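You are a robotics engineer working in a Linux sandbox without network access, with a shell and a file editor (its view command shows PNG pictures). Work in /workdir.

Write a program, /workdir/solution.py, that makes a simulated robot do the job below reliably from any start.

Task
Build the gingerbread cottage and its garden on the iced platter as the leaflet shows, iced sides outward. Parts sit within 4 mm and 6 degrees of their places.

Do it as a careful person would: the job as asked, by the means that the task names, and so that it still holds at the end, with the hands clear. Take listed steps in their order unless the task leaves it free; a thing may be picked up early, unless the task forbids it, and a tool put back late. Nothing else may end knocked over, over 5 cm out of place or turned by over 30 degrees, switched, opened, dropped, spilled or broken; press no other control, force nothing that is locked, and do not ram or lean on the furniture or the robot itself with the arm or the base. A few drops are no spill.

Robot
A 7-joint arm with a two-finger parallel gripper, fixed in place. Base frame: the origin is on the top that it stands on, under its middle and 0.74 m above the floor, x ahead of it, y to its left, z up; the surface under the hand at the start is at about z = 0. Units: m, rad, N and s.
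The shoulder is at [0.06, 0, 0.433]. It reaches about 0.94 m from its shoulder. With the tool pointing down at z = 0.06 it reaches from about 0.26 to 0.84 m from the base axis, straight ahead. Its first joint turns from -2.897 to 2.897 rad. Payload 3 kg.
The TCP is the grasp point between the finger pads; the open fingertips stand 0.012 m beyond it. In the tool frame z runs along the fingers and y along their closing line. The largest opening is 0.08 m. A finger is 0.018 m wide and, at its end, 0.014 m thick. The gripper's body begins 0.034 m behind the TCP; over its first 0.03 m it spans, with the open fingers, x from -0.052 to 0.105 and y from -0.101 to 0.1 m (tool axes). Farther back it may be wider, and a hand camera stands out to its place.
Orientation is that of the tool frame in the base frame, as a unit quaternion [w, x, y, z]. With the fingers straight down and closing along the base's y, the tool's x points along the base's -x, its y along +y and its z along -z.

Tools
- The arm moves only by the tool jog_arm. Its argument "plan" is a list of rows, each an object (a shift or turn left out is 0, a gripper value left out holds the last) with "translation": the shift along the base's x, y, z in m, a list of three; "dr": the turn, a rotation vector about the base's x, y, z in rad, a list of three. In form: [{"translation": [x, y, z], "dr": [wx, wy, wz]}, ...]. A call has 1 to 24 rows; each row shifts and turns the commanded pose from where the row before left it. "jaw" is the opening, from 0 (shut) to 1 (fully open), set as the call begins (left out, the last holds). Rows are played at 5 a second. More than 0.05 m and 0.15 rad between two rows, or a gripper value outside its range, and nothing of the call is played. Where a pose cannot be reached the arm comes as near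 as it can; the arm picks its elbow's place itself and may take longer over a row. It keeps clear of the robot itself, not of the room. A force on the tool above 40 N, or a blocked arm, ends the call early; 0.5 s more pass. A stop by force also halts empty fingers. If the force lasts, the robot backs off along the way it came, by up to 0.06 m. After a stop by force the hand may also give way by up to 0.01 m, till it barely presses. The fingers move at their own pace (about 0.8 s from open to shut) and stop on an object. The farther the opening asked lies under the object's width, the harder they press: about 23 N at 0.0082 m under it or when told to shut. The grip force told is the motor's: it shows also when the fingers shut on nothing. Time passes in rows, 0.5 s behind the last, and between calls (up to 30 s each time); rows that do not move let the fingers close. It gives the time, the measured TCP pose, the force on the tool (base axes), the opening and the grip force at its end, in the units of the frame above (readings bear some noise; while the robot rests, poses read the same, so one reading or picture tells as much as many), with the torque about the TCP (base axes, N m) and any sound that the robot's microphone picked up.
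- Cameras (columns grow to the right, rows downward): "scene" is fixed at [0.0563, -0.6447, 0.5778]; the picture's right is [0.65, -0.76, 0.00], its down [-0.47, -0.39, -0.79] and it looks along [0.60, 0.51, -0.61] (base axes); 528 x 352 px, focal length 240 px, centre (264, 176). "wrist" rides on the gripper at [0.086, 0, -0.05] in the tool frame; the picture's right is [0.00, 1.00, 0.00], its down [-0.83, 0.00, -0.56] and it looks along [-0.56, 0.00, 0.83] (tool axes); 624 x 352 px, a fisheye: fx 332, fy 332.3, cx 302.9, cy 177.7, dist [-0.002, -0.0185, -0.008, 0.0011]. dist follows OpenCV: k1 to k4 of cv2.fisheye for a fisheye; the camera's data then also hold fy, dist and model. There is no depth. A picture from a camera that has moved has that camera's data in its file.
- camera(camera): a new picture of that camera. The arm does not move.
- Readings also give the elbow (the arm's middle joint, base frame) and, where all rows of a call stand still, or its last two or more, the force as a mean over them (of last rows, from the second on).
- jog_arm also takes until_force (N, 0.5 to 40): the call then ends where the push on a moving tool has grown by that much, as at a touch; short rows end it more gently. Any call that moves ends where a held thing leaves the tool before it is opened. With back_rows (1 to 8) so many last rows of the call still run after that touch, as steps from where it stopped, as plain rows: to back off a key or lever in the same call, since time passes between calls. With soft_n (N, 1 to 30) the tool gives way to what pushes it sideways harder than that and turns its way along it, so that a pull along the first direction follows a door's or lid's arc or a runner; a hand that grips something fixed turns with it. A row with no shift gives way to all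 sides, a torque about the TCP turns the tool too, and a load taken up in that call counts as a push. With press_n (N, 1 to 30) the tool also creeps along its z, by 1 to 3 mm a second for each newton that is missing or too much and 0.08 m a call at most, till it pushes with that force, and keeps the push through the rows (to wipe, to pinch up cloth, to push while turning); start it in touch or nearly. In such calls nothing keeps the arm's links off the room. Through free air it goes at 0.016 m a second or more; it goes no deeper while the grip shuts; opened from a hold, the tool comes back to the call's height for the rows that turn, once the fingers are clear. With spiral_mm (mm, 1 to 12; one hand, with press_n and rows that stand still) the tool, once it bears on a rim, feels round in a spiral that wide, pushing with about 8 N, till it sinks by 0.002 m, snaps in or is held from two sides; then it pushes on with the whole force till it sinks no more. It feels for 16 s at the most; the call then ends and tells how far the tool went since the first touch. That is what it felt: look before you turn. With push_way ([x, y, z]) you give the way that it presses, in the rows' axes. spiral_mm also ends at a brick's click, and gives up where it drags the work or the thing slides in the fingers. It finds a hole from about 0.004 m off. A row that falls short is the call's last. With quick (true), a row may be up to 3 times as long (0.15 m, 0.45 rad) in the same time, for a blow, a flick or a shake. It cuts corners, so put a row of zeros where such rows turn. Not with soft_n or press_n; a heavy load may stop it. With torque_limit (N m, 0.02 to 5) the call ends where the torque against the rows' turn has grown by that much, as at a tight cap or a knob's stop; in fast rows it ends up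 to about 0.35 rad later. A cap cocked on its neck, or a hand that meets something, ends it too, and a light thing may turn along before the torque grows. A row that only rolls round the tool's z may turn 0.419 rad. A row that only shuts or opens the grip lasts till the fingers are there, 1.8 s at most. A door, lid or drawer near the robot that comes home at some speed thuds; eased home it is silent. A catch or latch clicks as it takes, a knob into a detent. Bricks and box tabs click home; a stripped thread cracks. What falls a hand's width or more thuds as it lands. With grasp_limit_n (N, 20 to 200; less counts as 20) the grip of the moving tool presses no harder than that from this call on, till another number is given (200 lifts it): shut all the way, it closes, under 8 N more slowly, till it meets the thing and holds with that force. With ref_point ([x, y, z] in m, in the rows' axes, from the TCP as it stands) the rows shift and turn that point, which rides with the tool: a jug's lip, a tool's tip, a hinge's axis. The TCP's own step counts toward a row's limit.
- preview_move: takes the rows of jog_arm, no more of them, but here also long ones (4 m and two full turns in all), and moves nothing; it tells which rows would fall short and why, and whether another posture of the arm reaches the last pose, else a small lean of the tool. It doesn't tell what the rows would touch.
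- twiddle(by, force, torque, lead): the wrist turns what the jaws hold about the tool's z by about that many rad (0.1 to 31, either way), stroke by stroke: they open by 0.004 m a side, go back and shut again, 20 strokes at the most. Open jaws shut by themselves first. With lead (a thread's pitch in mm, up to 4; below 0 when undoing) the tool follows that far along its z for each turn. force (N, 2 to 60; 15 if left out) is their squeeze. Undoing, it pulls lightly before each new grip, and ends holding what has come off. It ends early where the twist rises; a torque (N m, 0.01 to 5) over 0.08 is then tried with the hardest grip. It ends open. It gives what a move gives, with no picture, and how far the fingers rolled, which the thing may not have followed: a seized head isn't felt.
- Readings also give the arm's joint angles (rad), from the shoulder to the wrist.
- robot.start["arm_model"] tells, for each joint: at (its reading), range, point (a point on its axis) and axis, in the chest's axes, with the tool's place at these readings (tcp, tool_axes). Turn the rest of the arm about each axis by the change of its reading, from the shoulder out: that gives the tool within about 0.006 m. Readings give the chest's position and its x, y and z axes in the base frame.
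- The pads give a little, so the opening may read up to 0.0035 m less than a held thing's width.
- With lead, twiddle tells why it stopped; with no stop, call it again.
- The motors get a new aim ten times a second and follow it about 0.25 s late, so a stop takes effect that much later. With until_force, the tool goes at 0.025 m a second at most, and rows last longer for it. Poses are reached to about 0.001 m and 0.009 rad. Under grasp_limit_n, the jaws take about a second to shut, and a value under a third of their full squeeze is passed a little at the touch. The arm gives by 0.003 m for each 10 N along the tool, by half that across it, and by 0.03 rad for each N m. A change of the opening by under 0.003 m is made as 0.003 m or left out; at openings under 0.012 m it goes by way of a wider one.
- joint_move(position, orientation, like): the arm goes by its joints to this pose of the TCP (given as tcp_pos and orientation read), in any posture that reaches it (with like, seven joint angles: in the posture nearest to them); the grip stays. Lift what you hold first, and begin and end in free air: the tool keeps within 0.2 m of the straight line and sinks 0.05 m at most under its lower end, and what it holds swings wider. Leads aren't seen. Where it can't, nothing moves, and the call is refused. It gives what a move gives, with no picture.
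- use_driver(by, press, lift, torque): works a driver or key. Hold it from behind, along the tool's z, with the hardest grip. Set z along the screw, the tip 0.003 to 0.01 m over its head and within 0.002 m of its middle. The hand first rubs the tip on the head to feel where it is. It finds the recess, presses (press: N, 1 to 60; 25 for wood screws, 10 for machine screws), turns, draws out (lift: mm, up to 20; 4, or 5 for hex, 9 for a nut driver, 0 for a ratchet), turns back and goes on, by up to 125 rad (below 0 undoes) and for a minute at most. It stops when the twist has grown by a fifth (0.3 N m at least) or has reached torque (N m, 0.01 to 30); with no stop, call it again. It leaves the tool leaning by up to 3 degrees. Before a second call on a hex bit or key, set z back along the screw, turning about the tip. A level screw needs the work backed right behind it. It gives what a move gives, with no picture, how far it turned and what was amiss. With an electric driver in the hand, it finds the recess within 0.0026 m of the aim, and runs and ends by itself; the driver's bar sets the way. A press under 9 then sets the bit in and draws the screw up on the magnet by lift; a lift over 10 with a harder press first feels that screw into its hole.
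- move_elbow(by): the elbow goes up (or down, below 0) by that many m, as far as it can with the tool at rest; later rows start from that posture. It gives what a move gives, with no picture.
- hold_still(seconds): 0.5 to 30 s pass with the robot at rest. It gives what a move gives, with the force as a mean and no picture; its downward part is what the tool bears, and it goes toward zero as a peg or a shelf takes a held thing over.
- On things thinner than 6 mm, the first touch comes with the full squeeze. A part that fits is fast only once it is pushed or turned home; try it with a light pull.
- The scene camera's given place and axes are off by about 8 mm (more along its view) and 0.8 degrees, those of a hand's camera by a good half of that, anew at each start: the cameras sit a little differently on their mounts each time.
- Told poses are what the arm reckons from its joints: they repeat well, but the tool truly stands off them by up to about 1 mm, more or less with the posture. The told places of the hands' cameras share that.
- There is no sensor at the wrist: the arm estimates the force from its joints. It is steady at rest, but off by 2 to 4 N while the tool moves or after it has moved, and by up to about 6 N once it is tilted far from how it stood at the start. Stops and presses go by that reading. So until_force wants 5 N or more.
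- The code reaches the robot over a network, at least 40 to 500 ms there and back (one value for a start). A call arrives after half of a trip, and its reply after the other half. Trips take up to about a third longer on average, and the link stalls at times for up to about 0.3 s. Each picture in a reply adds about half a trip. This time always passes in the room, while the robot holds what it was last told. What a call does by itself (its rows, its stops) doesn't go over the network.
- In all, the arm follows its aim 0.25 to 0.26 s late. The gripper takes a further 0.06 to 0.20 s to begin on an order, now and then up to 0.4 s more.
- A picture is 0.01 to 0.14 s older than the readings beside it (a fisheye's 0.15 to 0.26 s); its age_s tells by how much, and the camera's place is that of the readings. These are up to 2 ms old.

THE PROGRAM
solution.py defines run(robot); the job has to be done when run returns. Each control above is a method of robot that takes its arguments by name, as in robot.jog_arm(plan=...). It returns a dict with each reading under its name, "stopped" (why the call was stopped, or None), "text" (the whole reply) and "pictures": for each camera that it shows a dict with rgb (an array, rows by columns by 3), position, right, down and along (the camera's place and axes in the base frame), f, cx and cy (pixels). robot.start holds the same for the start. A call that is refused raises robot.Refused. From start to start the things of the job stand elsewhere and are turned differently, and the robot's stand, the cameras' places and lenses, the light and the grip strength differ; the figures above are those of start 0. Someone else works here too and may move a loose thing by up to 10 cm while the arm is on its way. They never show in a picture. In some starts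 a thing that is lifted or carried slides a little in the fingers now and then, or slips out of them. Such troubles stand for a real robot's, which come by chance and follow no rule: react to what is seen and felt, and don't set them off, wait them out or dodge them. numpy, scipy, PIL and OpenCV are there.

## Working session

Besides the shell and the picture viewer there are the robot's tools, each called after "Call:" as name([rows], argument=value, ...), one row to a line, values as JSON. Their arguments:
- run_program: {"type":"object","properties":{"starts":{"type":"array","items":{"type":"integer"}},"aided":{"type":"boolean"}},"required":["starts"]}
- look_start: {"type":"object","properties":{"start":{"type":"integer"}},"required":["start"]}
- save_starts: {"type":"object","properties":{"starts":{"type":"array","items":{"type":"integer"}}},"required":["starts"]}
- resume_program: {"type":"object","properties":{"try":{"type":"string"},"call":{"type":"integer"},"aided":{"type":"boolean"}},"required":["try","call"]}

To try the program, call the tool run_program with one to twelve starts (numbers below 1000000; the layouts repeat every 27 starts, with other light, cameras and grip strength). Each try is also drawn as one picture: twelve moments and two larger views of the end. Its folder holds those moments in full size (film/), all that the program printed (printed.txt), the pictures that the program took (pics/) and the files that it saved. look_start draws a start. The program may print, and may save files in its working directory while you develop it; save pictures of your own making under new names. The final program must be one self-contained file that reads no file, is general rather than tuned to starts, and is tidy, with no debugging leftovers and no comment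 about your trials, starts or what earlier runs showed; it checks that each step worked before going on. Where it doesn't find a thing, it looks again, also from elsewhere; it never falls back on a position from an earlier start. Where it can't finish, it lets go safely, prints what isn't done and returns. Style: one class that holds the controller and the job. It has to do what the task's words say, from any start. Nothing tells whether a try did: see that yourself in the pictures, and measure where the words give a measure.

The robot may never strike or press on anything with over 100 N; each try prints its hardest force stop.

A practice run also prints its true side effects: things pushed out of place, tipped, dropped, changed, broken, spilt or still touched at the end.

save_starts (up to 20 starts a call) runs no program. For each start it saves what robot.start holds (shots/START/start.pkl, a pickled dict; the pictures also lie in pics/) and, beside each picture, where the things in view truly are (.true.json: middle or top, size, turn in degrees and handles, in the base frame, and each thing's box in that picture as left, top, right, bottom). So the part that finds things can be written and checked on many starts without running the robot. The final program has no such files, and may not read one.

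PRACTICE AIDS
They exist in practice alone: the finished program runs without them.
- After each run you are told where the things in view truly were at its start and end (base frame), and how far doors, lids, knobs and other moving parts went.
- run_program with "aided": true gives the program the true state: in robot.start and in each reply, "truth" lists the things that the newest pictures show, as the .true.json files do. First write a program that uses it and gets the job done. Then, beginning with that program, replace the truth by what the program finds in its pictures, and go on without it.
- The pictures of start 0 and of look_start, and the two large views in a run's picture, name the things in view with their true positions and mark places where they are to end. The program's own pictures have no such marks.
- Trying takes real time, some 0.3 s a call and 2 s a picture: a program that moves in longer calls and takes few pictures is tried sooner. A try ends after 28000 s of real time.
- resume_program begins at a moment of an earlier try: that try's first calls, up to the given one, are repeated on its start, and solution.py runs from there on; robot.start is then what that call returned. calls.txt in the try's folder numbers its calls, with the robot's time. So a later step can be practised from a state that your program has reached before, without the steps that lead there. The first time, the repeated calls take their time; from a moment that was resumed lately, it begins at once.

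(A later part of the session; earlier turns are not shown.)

```bash
cd /workdir; ls; ls src dev; wc -l src/*.py; cat src/mk.sh
```

```text
dev
m_scene.png
m_wrist.png
pics
runs
shots
solution.py
src
src_v1
src_v2
start0
tab.py
tab2.py
v.png
v2.png
dev:
a.txt
b.txt
ba0.py
ba1.py
ba2.py
ba3.py
base.py
cal4.pkl
cal4b.pkl
cam.py
col.py
col2.py
data.py
e1.py
e2.py
e3.py
e4.py
edge.py
jm.py
kin.py
lg.py
lib.py
mont.py
plot.py
reach.py
rect.py
rp.py
slips.py
t1.py
t10.py
t11.py
t12.py
t13.py
t14.py
t15.py
t16.py
t17.py
t18.py
t19.py
t2.py
t20.py
t21.py
t22.py
t23.py
t24.py
t25.py
t26.py
t27.pkl
t27.py
t28.py
t29.py
t3.py
t30.py
t31.py
t4.py
t5.py
t6.py
t7.py
t8.py
t9.py
z1.py

src:
a_head.py
b_cam.py
c_kit.py
c_search.py
d_class.py
e_dev.py
e_run.py
mk.sh
x0.py
x1.py
x2.py
x3.py
x4.py
  229 src/a_head.py
  177 src/b_cam.py
   92 src/c_kit.py
  143 src/c_search.py
  672 src/d_class.py
   69 src/e_dev.py
    4 src/e_run.py
   10 src/x0.py
   21 src/x1.py
   43 src/x2.py
   54 src/x3.py
   46 src/x4.py
 1560 total
cd /workdir/src; cat a_head.py b_cam.py c_kit.py c_search.py d_class.py > ../dev/lib.py; cat ../dev/lib.py ${1:-e_dev.py} $2 > ../solution.py; python3 -c "import ast;ast.parse(open('/workdir/solution.py').read())"
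```

```bash
cd /workdir; cat src/a_head.py src/b_cam.py
```

```text
"""Builds the gingerbread cottage and its garden on the iced platter.

Lengths are in mm, poses are 4 x 4 matrices in the base frame.  Every part is a union of
convex solids; the same model serves to find it in the hand camera's pictures, to keep the
hand clear of it and to check where it sits.  A part's frame has its origin in the middle of
its foot, x out of its iced face, y along its foot and z up.  The platter's frame has its
origin on the table under its middle, x toward the garden front and y along its long side.
"""
from contextlib import suppress
from functools import lru_cache
from itertools import combinations, product

import cv2
import numpy as np
from scipy import ndimage
from scipy.optimize import least_squares
from scipy.spatial import ConvexHull
from scipy.spatial.transform import Rotation

inv = np.linalg.inv
norm = np.linalg.norm
UP = np.array([0.0, 0.0, 1.0])


class Record:
    """A bundle of named values."""

    def __init__(self, **values):
        self.__dict__.update(values)


def frame(x=0, y=0, z=0, yaw=0, pitch=0, roll=0):
    pose = np.eye(4)
    pose[:3, :3] = Rotation.from_euler("ZYX", [yaw, pitch, roll], degrees=True).as_matrix()
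    pose[:3, 3] = x, y, z
    return pose


def carry_points(pose, points):
    return np.asarray(points) @ pose[:3, :3].T + pose[:3, 3]


def shifted(pose, shift):
    return frame(*shift) @ pose


def twist(step, about=(0, 0, 0)):
    """The motion by step (a shift and a rotation vector) about a point."""
    pose = np.eye(4)
    pose[:3, :3] = cv2.Rodrigues(np.array(step[3:], float))[0]
    pose[:3, 3] = step[:3] + np.asarray(about) - pose[:3, :3] @ about
    return pose


def turn_between(start, end):
    return Rotation.from_matrix(end[:3, :3] @ start[:3, :3].T).as_rotvec()


def motion(start, end):
    return np.r_[(end - start)[:3, 3], turn_between(start, end)]


def gap(first, second, at=(0, 0, 0)):
    """Distance (mm, at a point of the body) and angle (degrees) between two poses."""
    return (norm(carry_points(first, at) - carry_points(second, at)),
            np.degrees(norm(turn_between(first, second))))


def unit(vectors):
    return vectors / np.maximum(norm(vectors, axis=-1, keepdims=True), 1e-9)


# ---------------------------------------------------------------- shapes

DOUGH, ICING, GREEN, YELLOW, PINK, WOOD, BOARD, OTHER = range(8)


def solid(corners, colour, step=2.5):
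    """A convex solid: its planes, and points along its edges with the two faces that meet there."""
    hull = ConvexHull(corners)
    edges = []
    for i, neighbours in enumerate(hull.neighbors):
        for k, j in enumerate(neighbours):
            first, second = hull.equations[i, :3], hull.equations[j, :3]
            if i < j and first @ second < 0.9999:
                a, b = hull.points[np.delete(hull.simplices[i], k)]
                count = int(np.ceil(norm(b - a) / step))
                edges += [(a + (b - a) * (n + 0.5) / count, unit(b - a), first, second) for n in range(count)]
    centre = (hull.min_bound + hull.max_bound) / 2
    return Record(planes=np.unique(hull.equations.round(5), axis=0), edges=np.array(edges), colour=colour,
                  corners=hull.points[hull.vertices], low=hull.min_bound, high=hull.max_bound,
                  centre=centre, radius=norm(hull.points - centre, axis=1).max())


def box(xs, ys, zs, colour, step=4):
    return solid(list(product(xs, ys, zs)), colour, step)


def slab(outline, colour=DOUGH, half=4.0, bevel=0.8):
    """A convex piece of a plate with bevelled edges, from its outline in (y, z)."""
    outline = np.array(outline, float)
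    outline = outline[ConvexHull(outline).vertices]
    along = unit(np.roll(outline, -1, 0) - outline)
    after = along[:, ::-1] * [-1, 1]
    before = np.roll(after, 1, 0)
    inset = outline + bevel * (before + after) / (1 + (before * after).sum(1, keepdims=True))
    return solid([(side * x, y, z) for side in (-1, 1) for x, ring in ((half - bevel, outline), (half, inset))
                  for y, z in ring], colour)


def turned(profile, colour, at=(0, 0, 0), sides=16):
    """A solid of revolution about z, from (radius, z) pairs."""
    angles = np.arange(sides) * 2 * np.pi / sides
    return solid([(r * np.cos(a) + at[0], r * np.sin(a) + at[1], z + at[2]) for r, z in profile for a in angles], colour)


def mirrored(*outlines):
    return [slab([(side * y, z) for y, z in outline]) for outline in outlines for side in (-1, 1)]


def rectangle(y0, y1, z0, z1):
    return [(y0, z0), (y1, z0), (y1, z1), (y0, z1)]


def depth_inside(solids, points):
    """How deep points lie in a union of solids (below zero: about how far outside)."""
    return np.max([-(points @ s.planes[:, :3].T + s.planes[:, 3]).max(-1) for s in solids], axis=0)


def shape(solids):
    edges = np.concatenate([s.edges for s in solids])
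    colours = np.concatenate([np.full(len(s.edges), s.colour) for s in solids])
    corners = np.concatenate([s.corners for s in solids])
    low, high = corners.min(0), corners.max(0)
    cloud = np.r_[corners, edges[:, 0]]
    cloud = cloud[np.unique(np.round(cloud / 2), axis=0, return_index=True)[1]]
    return Record(solids=solids, edges=edges, colours=colours, corners=corners, cloud=cloud, low=low, high=high,
                  centre=(low + high) / 2, radius=norm(high - low) / 2)


def clearance(movers, obstacles, enough):
    """The least distance between two lists of bodies, up to enough."""
    for mover, obstacle in product(movers, obstacles):
        apart = norm(centre_of(mover) - centre_of(obstacle)) - mover.shape.radius - obstacle.shape.radius
        for one, other in ((mover, obstacle), (obstacle, mover)) if apart < enough else ():
            points = carry_points(inv(other.pose) @ one.pose, one.shape.cloud)
            points = points[((points > other.shape.low - enough) & (points < other.shape.high + enough)).all(1)]
            if len(points):
                low, high = points.min(0) - max(enough, 0), points.max(0) + max(enough, 0)
                near = [s for s in other.shape.solids if (s.high > low).all() and (s.low < high).all()]
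                enough = min(enough, -depth_inside(near, points).max()) if near else enough
    return enough


def centre_of(body):
    return carry_points(body.pose, body.shape.centre)


def gable(door):
    middle = [slab([(-35.3, 45), (35.3, 45), (35.3, 82.7), (0, 118), (-35.3, 82.7)])]
    sides = mirrored([(44.7, 0), (62, 0), (62, 56), (44.7, 73.3)], [(60, 51), (70.3, 61.3), (65, 66.6), (54.7, 56.3)])
    if door:
        return shape(middle + sides + mirrored(rectangle(13, 62, 0, 32), rectangle(13, 35.3, 0, 60),
                                               [(13, 34), (20, 34), (20, 50), (2, 50), (2, 45)]))
    return shape(middle + sides + [slab(rectangle(-62, 62, 0, 32)), slab(rectangle(-35.3, 35.3, 0, 60))])


def wall():
    return shape([slab(rectangle(-58, 58, 34, 66)), slab(rectangle(-33.3, 33.3, 0, 66))] + mirrored(rectangle(42.7, 58, 0, 66)))


def tree(forked):
    crown = [(28 * np.cos(a), 60 + 28 * np.sin(a)) for a in np.radians(np.linspace(-80.3, 80.3, 13))]
    sides = mirrored(crown[:-1] + [(7, 87), (4.7, 85)], rectangle(4.7, 12, 0, 45), [(4.7, 0), (22, 0), (22, 10), (12, 20), (4.7, 20)])
    bridge = rectangle(-12, 12, 0, 43) if forked else [(-12, 45), (12, 45), (12, 84), (4.7, 87.6), (-4.7, 87.6), (-12, 84)]
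    return shape(sides + [slab(bridge)])


def fence():
    pickets = [slab([(y - 7.5, 0), (y + 7.5, 0), (y + 7.5, 29.5), (y, 38.5), (y - 7.5, 29.5)]) for y in (-22.5, -7.5, 7.5, 22.5)]
    return shape(pickets + [slab(rectangle(-30, 30, 0, 29.5))])


def lollipop(colour):
    head = [(13 * np.sin(a), 55 + 13 * np.cos(a)) for a in np.radians(np.arange(0, 360, 45))]
    return shape([slab(head, colour, half=3.3), turned([(1.3, 0), (2.5, 3), (2.5, 45)], ICING)])


def candy_stick():
    angles = np.radians(np.arange(0, 360, 15))
    return shape([solid([(6 * np.sin(a), y, 6 + 6 * np.cos(a)) for y in (-60, 60) for a in angles], ICING)])


def rails(half):
    return shape([solid([(side * x, y, z) for y in (-half, half) for x, z in ((4.7, 0), (4.7, 10), (12.7, 10), (12.7, 0))],
                        WOOD) for side in (-1, 1)])


SOCKETS = [(-63, -45, 66.2), (13, -45, 66.2), (-40, 100, 26.1), (73, -95, 34.2), (73, 5, 34.2)]
GUMDROPS = [(60, 75), (40, 118)]
BOARD_TOP, PLATTER_TOP = 12.0, 24.0
BEADS = np.array([(x + dx, y + end * (half - dy), 26.8) for x, y, half in SOCKETS for end in (-1, 1)
                  for dx, dy in [(side * 8.1, 6.5 + 4.3 * k) for side in (-1, 1) for k in range(3)]
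                  + [(5.1 * k, 0) for k in (-1, 0, 1)]])


def platter():
    bead = [(3.65 * np.cos(a), 5.6 * np.sin(a)) for a in np.radians([-30, 0, 25, 50, 75])]
    return shape([box((-95, 95), (-140, 140), (BOARD_TOP, PLATTER_TOP), WOOD)]
                 + [turned(bead, ICING, at, 10) for at in BEADS]
                 + [turned([(11, 24), (11, 38)], GREEN, (x, y, 0), 24) for x, y in GUMDROPS])


FINGERTIP = 12.0  # how far the fingers reach beyond the TCP


@lru_cache(maxsize=None)
def fingers(opening):
    return shape([solid([(x * wide, side * (opening / 2 + y), z) for x in (-1, 1)
                         for wide, thick, z in ((9, 14, FINGERTIP), (11, 24, -34)) for y in (0, thick)], OTHER)
                  for side in (-1, 1)])


PALM = shape([box(xs, (-half, half), zs, OTHER, 8) for xs, half, zs in (
    ((-26, 26), 101, (-64, -34)), ((-33, 33), 101, (-110, -64)), ((-52, 105), 13, (-64, -34)),
    ((60, 105), 35, (-90, -34)), ((-55, 70), 50, (-270, -64)))])
ARM_LINK = shape([turned([(40, -55), (70, -20), (70, 20), (40, 55)], OTHER, sides=6)])
LEAFLET_ROOM = shape([solid([(x, y, z) for y in (-300, 350) for x, z in ((-128, 0), (-262, 268), (-420, 268), (-420, 0))],
                            OTHER, 15)])


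# ---------------------------------------------------------------- pictures

def make_view(picture, mount):
    """A hand camera picture with its lens and its pose, corrected by the camera's mounting error."""
    u, _, v = np.linalg.svd(np.array([picture["right"], picture["down"], picture["along"]]).T)
    told = frame(*np.array(picture["position"]) * 1000)
    told[:3, :3] = u @ v
    return Record(told=told, pose=told @ mount, rgb=np.asarray(picture["rgb"]),
                  focal=np.array([picture["f"], picture.get("fy", picture["f"])]),
                  middle=np.array([picture["cx"], picture["cy"]]), lens=np.r_[np.array(picture["dist"])[::-1], 1])


def project(view, points):
    local = (points - view.pose[:3, 3]) @ view.pose[:3, :3]
    radius = np.maximum(np.hypot(local[..., 0], local[..., 1]), 1e-9)
    angle = np.minimum(np.arctan2(radius, local[..., 2]), 1.45)
    return local[..., :2] * (angle * np.polyval(view.lens, angle * angle) / radius)[..., None] * view.focal + view.middle


def rays_of(view, pixels):
    flat = (pixels - view.middle) / view.focal
    angle = bent = norm(flat, axis=-1)
    for _ in range(6):
        angle = bent / np.polyval(view.lens, np.minimum(angle, 1.45) ** 2)
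    return np.concatenate([unit(flat) * np.sin(angle)[..., None], np.cos(angle)[..., None]], -1) @ view.pose[:3, :3].T


def in_picture(view, pixels, border=3):
    return ((pixels > border) & (pixels < np.array(view.rgb.shape[1::-1]) - 1 - border)).all(-1)


def read(image, pixels):
    return ndimage.map_coordinates(image, [pixels[..., 1], pixels[..., 0]], float, order=1, mode="nearest")


def cast(eye, rays, bodies):
    """Distance to, body index of and colour of what each ray meets first."""
    depth, owner, colour = np.full(len(rays), np.inf), np.full(len(rays), -1), np.full(len(rays), OTHER)

    def passing(origin, directions, ball):
        toward = ball.centre - origin
        return np.flatnonzero(directions @ toward > np.sqrt(toward @ toward - ball.radius ** 2)
                              if norm(toward) > ball.radius else np.ones(len(directions), bool))

    for index, body in enumerate(bodies):
        origin, local = carry_points(inv(body.pose), eye), rays @ body.pose[:3, :3]
        near = passing(origin, local, body.shape)
        local = local[near]
        for piece in body.shape.solids if len(near) else []:
            some = passing(origin, local, piece)
            if len(some):
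                rate = local[some] @ piece.planes[:, :3].T
                reach = -(piece.planes[:, :3] @ origin + piece.planes[:, 3]) / np.where(rate == 0, 1e-12, rate)
                enter, leave = np.where(rate < 0, reach, 0).max(1), np.where(rate >= 0, reach, np.inf).min(1)
                hit = (enter < leave) & (enter < depth[near[some]])
                which = near[some[hit]]
                depth[which], owner[which], colour[which] = enter[hit], index, piece.colour
    return depth, owner, colour


def render(view, bodies, step=2):
    """What the model expects at every step-th pixel."""
    rows, columns = view.rgb.shape[:2]
    pixels = np.stack(np.meshgrid(np.arange(0, columns, step), np.arange(0, rows, step)), -1)
    layers = cast(view.pose[:3, 3], rays_of(view, pixels.reshape(-1, 2)), bodies)
    return [layer.reshape(pixels.shape[:2]) for layer in layers]


def ramp(value, low, high):
    return np.clip((value - low) / (high - low), 0, 1)


def classify(view, board_colour):
    """Adds to a view how much each pixel looks like each colour of the kit, judged against the board."""
    view.tone = (cv2.GaussianBlur(np.float32(view.rgb), (0, 0), 0.7) + 2) / np.float32(board_colour + 2)
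    red, blue = (np.log(view.tone[..., k] / view.tone[..., 1]) for k in (0, 2))
    view.like = {BOARD: ramp(red, 0.08, 0.33), DOUGH: ramp(red, 0.46, 0.58) * ramp(-blue, 0.18, 0.38),
                 ICING: ramp(-red, -0.45, -0.3) * ramp(np.log(view.tone[..., 2]), -0.5, 0.7),
                 GREEN: ramp(-red, 0.02, 0.2) * ramp(-blue, 0.1, 0.35),
                 YELLOW: ramp(-blue, 0.5, 0.85) * ramp(-red, -0.56, -0.46) * ramp(red, 0.1, 0.25),
                 PINK: ramp(red, 0.45, 0.65) * ramp(blue, 0.12, 0.3)}
    return view


def outline_of(view, body, bodies):
    """The body's silhouette points that stand out against what lies behind them."""
    eye = view.pose[:3, 3]
    edges = body.shape.edges @ body.pose[:3, :3].T
    sight = edges[:, 0] + body.pose[:3, 3] - eye
    keep = ((edges[:, 2] * sight).sum(1) * (edges[:, 3] * sight).sum(1) < 0) & (body.shape.colours < WOOD)
    edges, sight, colours = edges[keep], sight[keep], body.shape.colours[keep]
    normal = np.cross(edges[:, 1], unit(sight))
    keep = (norm(normal, axis=1) > 0.25) & in_picture(view, project(view, eye + sight))
    edges, sight, colours, normal = edges[keep], sight[keep], colours[keep], unit(normal[keep])
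    normal *= np.sign((normal * (edges[:, 2] + edges[:, 3])).sum(1))[:, None]
    distance = norm(sight, axis=1)
    aside = normal * distance[:, None] / view.focal[0]
    depth, _, colour = cast(eye, unit(np.r_[sight - 0.3 * aside, sight + 2 * aside]), bodies)
    depth, behind = depth.reshape(2, -1), colour.reshape(2, -1)[1]
    keep = (depth[0] > distance - 10) & (depth[1] > distance - 0.5) & (behind != colours)
    colours = np.where((colours == DOUGH) & (behind == BOARD), BOARD, colours)
    return eye + sight[keep], normal[keep], edges[keep, 1], colours[keep]


def match_outline(view, body, bodies, reach):
    """Looks for the silhouette in the picture, up to reach pixels across it."""
    points, normal, tangent, colours = outline_of(view, body, bodies)
    pixels = project(view, points)
    across = unit(project(view, points + 0.1 * tangent) - pixels)[:, ::-1] * [1, -1]
    scale = ((project(view, points + 0.1 * normal) - pixels) * across).sum(1) / 0.1
    across, scale = across * np.sign(scale)[:, None], abs(scale)
    steps = np.arange(-reach - 2, reach + 2.01, 0.5)
    lines = pixels[:, None] + steps[:, None] * across[:, None]
    like = np.zeros(lines.shape[:2])
    for colour in np.unique(colours):
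        like[colours == colour] = read(view.like[colour], lines[colours == colour])
    tone = np.stack([read(view.tone[..., k], lines) for k in range(3)], -1)
    drop = np.clip(like[:, :-6] - like[:, 6:], 0, 1)
    sharp = norm(tone[:, 2:-4] - tone[:, 4:-2], axis=-1) * np.minimum(drop, 0.4)
    steps = steps[3:-3]
    best = np.clip((drop * np.sqrt(sharp) * np.exp(-0.5 * (steps / reach) ** 2)).argmax(1), 2, len(steps) - 3)
    rows = np.arange(len(best))
    best = np.clip(best - 2 + sharp[rows[:, None], best[:, None] + np.arange(-2, 3)].argmax(1), 1, len(steps) - 2)
    a, b, c = (sharp[rows, best + k] for k in (-1, 0, 1))
    offset = steps[best] + np.clip(0.25 * (a - c) / np.minimum(a - 2 * b + c, -1e-9), -0.5, 0.5)
    found = (drop[rows, best] > 0.25) & (b >= a) & (b >= c)
    return Record(points=points[found], normal=normal[found], scale=scale[found], offset=offset[found],
                  expected=len(points), all=pixels)


def hand_in(view):
    return Record(shape=view.fingers, pose=view.pose @ view.to_tool)


def fit(views, free, scenery, reaches=(6, 4, 3, 2), drift=(1.0, 0.002)):
    """Moves the free bodies till their silhouettes lie on the pictures' edges.

    free lists (body, slack): the body may give by about slack (mm and rad along its own axes).
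    Each view may give by drift, as the arm's told pose is a little off.  Notes in each body how
    many of its silhouette points, and what share of them, then lie on an edge.
    """
    first_view = 6 * len(free)
    slack = np.concatenate([give for _, give in free] + [np.repeat(drift, 3)] * len(views))
    total = np.zeros(len(slack))
    for reach in reaches:
        rows, offsets = [], []
        for k, view in enumerate(views):
            bodies = scenery + [body for body, _ in free] + [hand_in(view)]
            for i, (body, _) in enumerate(free):
                seen = match_outline(view, body, bodies, reach)
                pull = seen.normal * seen.scale[:, None]

                def moving(axes, about):
                    return np.c_[pull @ axes, np.cross(seen.points - about, pull) @ axes]

                row = np.zeros((len(pull), len(slack)))
                row[:, 6 * i:6 * i + 6] = moving(body.pose[:3, :3], centre_of(body))
                row[:, first_view + 6 * k:first_view + 6 * k + 6] = -moving(view.pose[:3, :3], view.pose[:3, 3])
                rows.append(row)
                offsets.append(seen.offset)
        rows, offsets = np.concatenate(rows) * slack, np.concatenate(offsets)
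        step = np.zeros(len(slack))
        for spread in np.geomspace(reach, max(0.6, reach / 5), 8):
            weighted = rows.T / (1 + ((offsets - rows @ step) / spread) ** 2) ** 2 / 2
            step = np.linalg.solve(weighted @ rows + np.eye(len(slack)), weighted @ offsets - total)
        total += step
        step = (step * slack).reshape(-1, 6)
        for (body, _), move in zip(free, step):
            body.pose = body.pose @ twist(move, body.shape.centre)
        for view, move in zip(views, step[len(free):]):
            view.pose = view.pose @ twist(move)
    for body, _ in free:
        seen = [match_outline(view, body, scenery + [b for b, _ in free] + [hand_in(view)], 3) for view in views]
        body.matched = sum((abs(s.offset) < 1.2).sum() for s in seen)
        body.share = body.matched / max(1, sum(s.expected for s in seen))
```

```bash
cd /workdir; cat src/c_kit.py
```

```text
# ---------------------------------------------------------------- the kit and the leaflet's steps

def grip(at, along, closing, width):
    """A way to hold a part: the tool's pose in the part's frame, and the width between the pads."""
    pose = frame(*at)
    pose[:3, :3] = np.array([np.cross(closing, along), closing, along]).T
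    return Record(pose=pose, width=width, by_faces=abs(closing[0]) > 0.9)


def face_grips(spots, width=8):
    """Grips on the two faces, from (y, z, lean of the fingers in the part's plane)."""
    return [grip((0, mirror * y, z), np.array([0, mirror * np.sin(np.radians(lean)), -np.cos(np.radians(lean))]),
                 np.array([side, 0, 0]), width)
            for y, z, lean in spots for mirror in ((1, -1) if y or lean else (1,)) for side in (1, -1)]


def rim_grips(y, z, toward, width):
    """Grips across the rim at (y, z) for a part that lies flat; the fingers lean toward that direction."""
    grips, toward = [], np.array([0, *toward])
    for lean, face, side in product(np.radians([45, 35, 55, 25]), (1, -1), (1, -1)):
        out = np.array([face, 0, 0])
        along = toward * np.sin(lean) - out * np.cos(lean)
        corner = 12 * along - 9 * (toward * np.cos(lean) + out * np.sin(lean))
        grips.append(grip([0, y, z] - 3.5 * out - corner, along, side * np.cross(out, toward), width))
    return grips


def kind(body_shape, grips, count=1, colour=DOUGH, two_faced=True, rack=None, rolls=(0,)):
    """A kind of part; rolls are the turns in its own plane at which it stands in a rack."""
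    return Record(shape=body_shape, grips=grips, count=count, colour=colour, two_faced=two_faced, rack=rack, rolls=rolls)


GABLE_GRIPS = face_grips([(0, 98, 0), (0, 98, 20), (-10, 90, 40), (-25, 70, 65)]) + rim_grips(0, 81.5, (0, -1), 70.6)
TREE_GRIPS = (face_grips([(-16, 72, 0), (-16, 72, 15), (-16, 72, 30), (-16, 68, 50)]) + rim_grips(0, 60, (0, -1), 56))
LOLLIPOP_GRIPS = face_grips([(0, 57, lean) for lean in (0, 15, 25, 35, 50)], 6.6) + rim_grips(0, 55, (0, -1), 26)
LONG_RACK, SHORT_RACK = rails(56), rails(26)
HOLDER = shape([turned([(10, 0), (10, 16)], WOOD)])
KINDS = {
    "door gable": kind(gable(True), GABLE_GRIPS, two_faced=False, rack=LONG_RACK),
    "heart gable": kind(gable(False), GABLE_GRIPS, two_faced=False, rack=LONG_RACK),
    "wall": kind(wall(), face_grips([(0, 60, 0), (0, 60, 20), (-50, 55, 45), (-50, 50, 65)])
                 + rim_grips(-25, 33, (1, 0), 66) + rim_grips(25, 33, (-1, 0), 66),
                 2, two_faced=False, rack=LONG_RACK, rolls=(0, 90, -90)),
    "roof": kind(shape([slab(rectangle(-60, 60, 0, 81))]),
                 face_grips([(0, 73, 0), (0, 73, 20), (-59, 55, 42), (-59, 55, 55), (-59, 45, 70)]),
                 2, two_faced=False, rack=LONG_RACK, rolls=(0, 90, -90)),
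    "candy stick": kind(candy_stick(), face_grips([(0, 13.5, 0), (0, 14.5, 15), (0, 15.5, 30)], 12), colour=ICING),
    "forked tree": kind(tree(True), TREE_GRIPS, rack=SHORT_RACK),
    "arched tree": kind(tree(False), TREE_GRIPS, rack=SHORT_RACK),
    "fence": kind(fence(), face_grips([(-8, 29, 0), (-8, 30, 15), (-22, 33, 28), (-20, 29, 40), (-20, 27, 50), (-20, 27, 60)])
                  + rim_grips(0, 22, (0, -1), 60), 2, rack=SHORT_RACK),
    "yellow lollipop": kind(lollipop(YELLOW), LOLLIPOP_GRIPS, colour=YELLOW, rack=HOLDER),
    "pink lollipop": kind(lollipop(PINK), LOLLIPOP_GRIPS, colour=PINK, rack=HOLDER),
}
LOOK_ALIKES = [{"door gable", "heart gable"}, {"forked tree", "arched tree"}]


def rolled_upright(stick):
    """The pose of a round stick, rolled about its length till its z points up."""
    pose, across = np.eye(4), unit(np.cross(stick.pose[:3, 1], UP))
    pose[:3] = np.array([across, stick.pose[:3, 1], np.cross(across, stick.pose[:3, 1]), centre_of(stick)]).T
    return pose @ frame(*-stick.shape.centre)


def place(name, pose, depth, way=UP, above=(0, 0, 0)):
    """Where a part belongs.  It comes in against way, is guided for the last depth mm,
    and first lands by above (in its own axes) off its place."""
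    return Record(name=name, pose=pose, depth=depth, way=np.array(way), above=np.array(above))


def roof_place(side):
    pose = frame(-25, -45 + side * 60.8, 86.8, yaw=90 * side, pitch=-45)
    return place("roof", pose, 10, pose[:3, 0], (0, 0, 3))


LEAFLET = [
    place("door gable", frame(13, -45, PLATTER_TOP), 9),
    place("heart gable", frame(-63, -45, PLATTER_TOP, yaw=180), 9),
    place("wall", frame(-25, -5, PLATTER_TOP, yaw=90), 83),
    place("wall", frame(-25, -85, PLATTER_TOP, yaw=-90), 83),
    roof_place(-1),
    roof_place(1),
    place("candy stick", frame(-25, -45, 144, yaw=90), 8),
    place("forked tree", frame(-40, 100, PLATTER_TOP), 9),
    place("arched tree", frame(-40, 100, PLATTER_TOP, yaw=90), 88),
    place("fence", frame(73, 5, PLATTER_TOP), 9),
    place("fence", frame(73, -95, PLATTER_TOP), 9),
    place("yellow lollipop", frame(*GUMDROPS[0], PLATTER_TOP), 14),
    place("pink lollipop", frame(*GUMDROPS[1], PLATTER_TOP), 14),
]
```

```bash
cd /workdir; cat src/c_search.py
```

```text
# ---------------------------------------------------------------- searching

def spot_platter(view):
    """The platter's rough pose from the pattern of its icing beads, and how well that fits."""
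    cell, count, half = 4.0, 150, 42
    white = np.float32(view.rgb.min(-1)) + 2
    white = ramp(cv2.GaussianBlur(white, (0, 0), 1) / cv2.GaussianBlur(white, (0, 0), 10), 1.2, 2).astype(np.float32)
    steps = np.arange(-count, count + 1) * cell
    xs, ys = np.meshgrid(steps + view.pose[0, 3], steps + view.pose[1, 3], indexing="ij")
    pixels = project(view, np.stack([xs, ys, np.full_like(xs, 29)], -1))
    top_view = cv2.GaussianBlur((read(white, pixels) * in_picture(view, pixels)).astype(np.float32), (0, 0), 1)
    best = (0, None)
    for yaw in range(0, 360, 2):
        pattern = np.zeros((2 * half + 1, 2 * half + 1), np.float32)
        np.add.at(pattern, tuple((np.round(carry_points(frame(yaw=yaw), BEADS)[:, :2] / cell).astype(int) + half).T), 1)
        pattern = cv2.GaussianBlur(pattern, (0, 0), 1.2)
        score = cv2.matchTemplate(top_view, pattern, cv2.TM_CCOEFF_NORMED)
        score *= cv2.matchTemplate(top_view, pattern, cv2.TM_CCORR) > 0.1 * pattern.sum()
        i, j = np.unravel_index(score.argmax(), score.shape)
        if score[i, j] > best[0]:
            best = (score[i, j], frame(xs[i + half, j + half], ys[i + half, j + half], 0, yaw))
    return best


def board_colour_in(view, platter_pose):
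    beside = [(x, y, BOARD_TOP) for x in range(-80, 81, 10) for y in (-160, 160)] + [(115, y, BOARD_TOP) for y in range(-130, 131, 10)]
    pixels = project(view, carry_points(platter_pose, beside))
    return np.array([np.median(read(view.rgb[..., k], pixels[in_picture(view, pixels)])) for k in range(3)])


def colour_masks(view):
    """Which pixels may show a part of each colour."""
    red = np.log(view.tone[..., 0] / view.tone[..., 1])
    dough = (view.like[DOUGH] > 0.3) | (view.like[GREEN] > 0.5)
    white = (view.like[ICING] > 0.6) & (red > 0.03) & (red < 0.27)
    masks = {DOUGH: dough, ICING: white, YELLOW: view.like[YELLOW] > 0.3, PINK: view.like[PINK] > 0.3}
    return {colour: cv2.dilate(cv2.morphologyEx(mask.astype(np.uint8), cv2.MORPH_CLOSE, np.ones((5, 5))), np.ones((2, 2)))
            for colour, mask in masks.items()}


def carve(views, known, leaflet, corner, size, cell=3.0):
    """For each colour, the cells of a box that look so from all sides and are not explained by known bodies."""
    counts = np.ceil(np.array(size) / cell).astype(int)
    points = carry_points(np.float32(corner), np.indices(counts, np.float32).reshape(3, -1).T * cell)
    colours = (DOUGH, ICING, YELLOW, PINK)
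    misses, fresh = np.zeros((2, len(colours), len(points)), np.int8)
    for view in views:
        depth, owner, shown = render(view, known + [hand_in(view)])
        backed = (owner >= 0) & (render(view, [leaflet])[0] > depth)
        depth = ndimage.minimum_filter(depth, 3)
        masks = colour_masks(view)
        explained = [ndimage.binary_dilation(np.isin(shown, (colour, GREEN)) | ~backed, iterations=2) for colour in colours]
        for alive in np.array_split(np.flatnonzero((misses < 2).any(0)), 16):
            pixels = project(view, points[alive])
            alive, (us, vs) = alive[in_picture(view, pixels)], np.round(pixels[in_picture(view, pixels)]).astype(int).T
            seen = norm(points[alive] - view.pose[:3, 3], axis=1) < depth[vs // 2, us // 2] + 2
            for k, colour in enumerate(colours):
                misses[k, alive] += seen & (masks[colour][vs, us] == 0)
                fresh[k, alive] += seen & (masks[colour][vs, us] > 0) & ~explained[k][vs // 2, us // 2]
    full = np.float32((misses == 0) & (fresh >= 2)) + np.float32((misses == 1) & (fresh >= 4)) / 2
    grids = [np.pad(grid.reshape(counts)[1:-2, 1:-2, 1:-2], (1, 2)) for grid in full]
    return Record(corner=corner, cell=cell, grids=dict(zip(colours, grids)))


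@lru_cache(maxsize=None)
def probes(name):
    """Points in a part's middle plane: inside it, with their colours, and just outside its outline."""
    body = KINDS[name].shape
    step = 2 if len(body.solids) < 3 and KINDS[name].colour != DOUGH else 3
    points = np.array([(0, y, z) for y in np.arange(-78, 79, step) for z in np.arange(-9, 129, step)], float)
    depths = np.array([depth_inside([s], points) for s in body.solids])
    inside, outside = np.flatnonzero(depths.max(0) > 1.5), np.flatnonzero((depths.max(0) < -2.5) & (depths.max(0) > -7))
    outside = outside[points[outside, 2] > 10] if KINDS[name].rack else outside
    inside, outside = (np.random.default_rng(0).permutation(some)[:110] for some in (inside, outside))
    return points[inside], np.array([s.colour for s in body.solids])[depths.argmax(0)[inside]], points[outside]


def seek(name, hull, upright, rng, tried=()):
    """The pose in which a part fills the carved cells best, other than the tried ones: a random search that narrows down."""
    inside, colours, outside = probes(name)
    main, centre = KINDS[name].colour, KINDS[name].shape.centre
    grids = {colour: ndimage.uniform_filter(hull.grids[colour], 2, origin=-1) for colour in np.unique(colours)}
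    cells = np.argwhere(hull.grids[main] == 1) * hull.cell
    if not len(cells):
        return 0, None

    def filled(colour, points):
        index = (points / hull.cell).astype(int)
        return grids[colour][tuple(np.clip(index[..., k], 0, grids[colour].shape[k] - 1) for k in range(3))].mean(1)

    def rate(turns, places):
        at = lambda points: np.einsum("nij,pj->npi", turns, points - centre, optimize=True) + places[:, None]
        score = np.mean([filled(c, at(inside[colours == c])) for c in grids], axis=0) - filled(main, at(outside))
        for pose in (inv(hull.corner) @ pose for pose in tried):
            alike = (abs(turns[:, :, 0] @ pose[:3, 0]) > 0.95) & (turns[:, :, 2] @ pose[:3, 2] > 0.95)
            score[alike & (norm(places - carry_points(pose, centre), axis=1) < 20)] = -1
        return score

    count, free = 20000, not upright
    angles = np.c_[rng.uniform(0, 360, count), rng.choice([0, 90, -90, 45, -45], count) + rng.normal(0, 15, count),
                   rng.choice([0, 0, 0, 45, -45, 90, -90, 180], count)]
    turns = Rotation.from_euler("ZYX", angles * (1, free, free), degrees=True)
    places = cells[rng.integers(len(cells), size=count)] - turns.apply(rng.choice(inside[colours == main], count) - centre)
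    in_rack = upright and KINDS[name].rack is not None
    if in_rack:
        places[:, 2] = centre[2] + BOARD_TOP
    for spread in np.geomspace(6, 0.7, 12):
        scores = np.concatenate([rate(turns[i:i + 2000].as_matrix(), places[i:i + 2000]) for i in range(0, len(places), 2000)])
        order = np.argsort(-scores)
        distinct = order[np.sort(np.unique(np.round(places[order] / (4 * spread)), axis=0, return_index=True)[1])]
        parents = np.repeat(distinct[:50], 40)
        noise = rng.normal(0, spread, (len(parents), 6)) * [1, 1, not in_rack, free, free, 1]
        noise[::40] = 0
        turns = Rotation.from_rotvec(noise[:, 3:] / KINDS[name].shape.radius) * turns[parents]
        places = places[parents] + noise[:, :3]
    pose = frame(*places[0])
    pose[:3, :3] = turns[0].as_matrix()
    return scores.max(), hull.corner @ pose @ frame(*-centre)


def erase(hull, body, margin):
    for grid in hull.grids.values():
        cells = np.argwhere(grid > 0)
        near = depth_inside(body.shape.solids, carry_points(inv(body.pose) @ hull.corner, cells * hull.cell)) > -margin
        grid[tuple(cells[near].T)] = 0


def iced_side(part, views, bodies):
    """+1 or -1: which face of a part shows the thin white lines."""
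    inside = np.array(list(product([0], np.arange(-55, 56, 2.0), np.arange(14, 112, 2.0))))
    inside = inside[depth_inside(part.shape.solids, inside) > 3.5]
    samples = {1: [], -1: []}
    for view, side in product(views, samples):
        sight = carry_points(part.pose, inside + [4.5 * side, 0, 0]) - view.pose[:3, 3]
        pixels = project(view, view.pose[:3, 3] + sight)
        clear = cast(view.pose[:3, 3], unit(sight), bodies + [hand_in(view)])[0] > norm(sight, axis=1)
        clear &= in_picture(view, pixels) & (unit(sight) @ part.pose[:3, 0] * side < -0.2)
        blue = view.tone[..., 2]
        samples[side] += list(read(blue / cv2.morphologyEx(blue, cv2.MORPH_OPEN, np.ones((7, 7))), pixels[clear]) > 2.2)
    white = {side: (np.sum(found) + 0.03 * 100) / (len(found) + 100) for side, found in samples.items()}
    return 1 if white[1] >= white[-1] else -1
```

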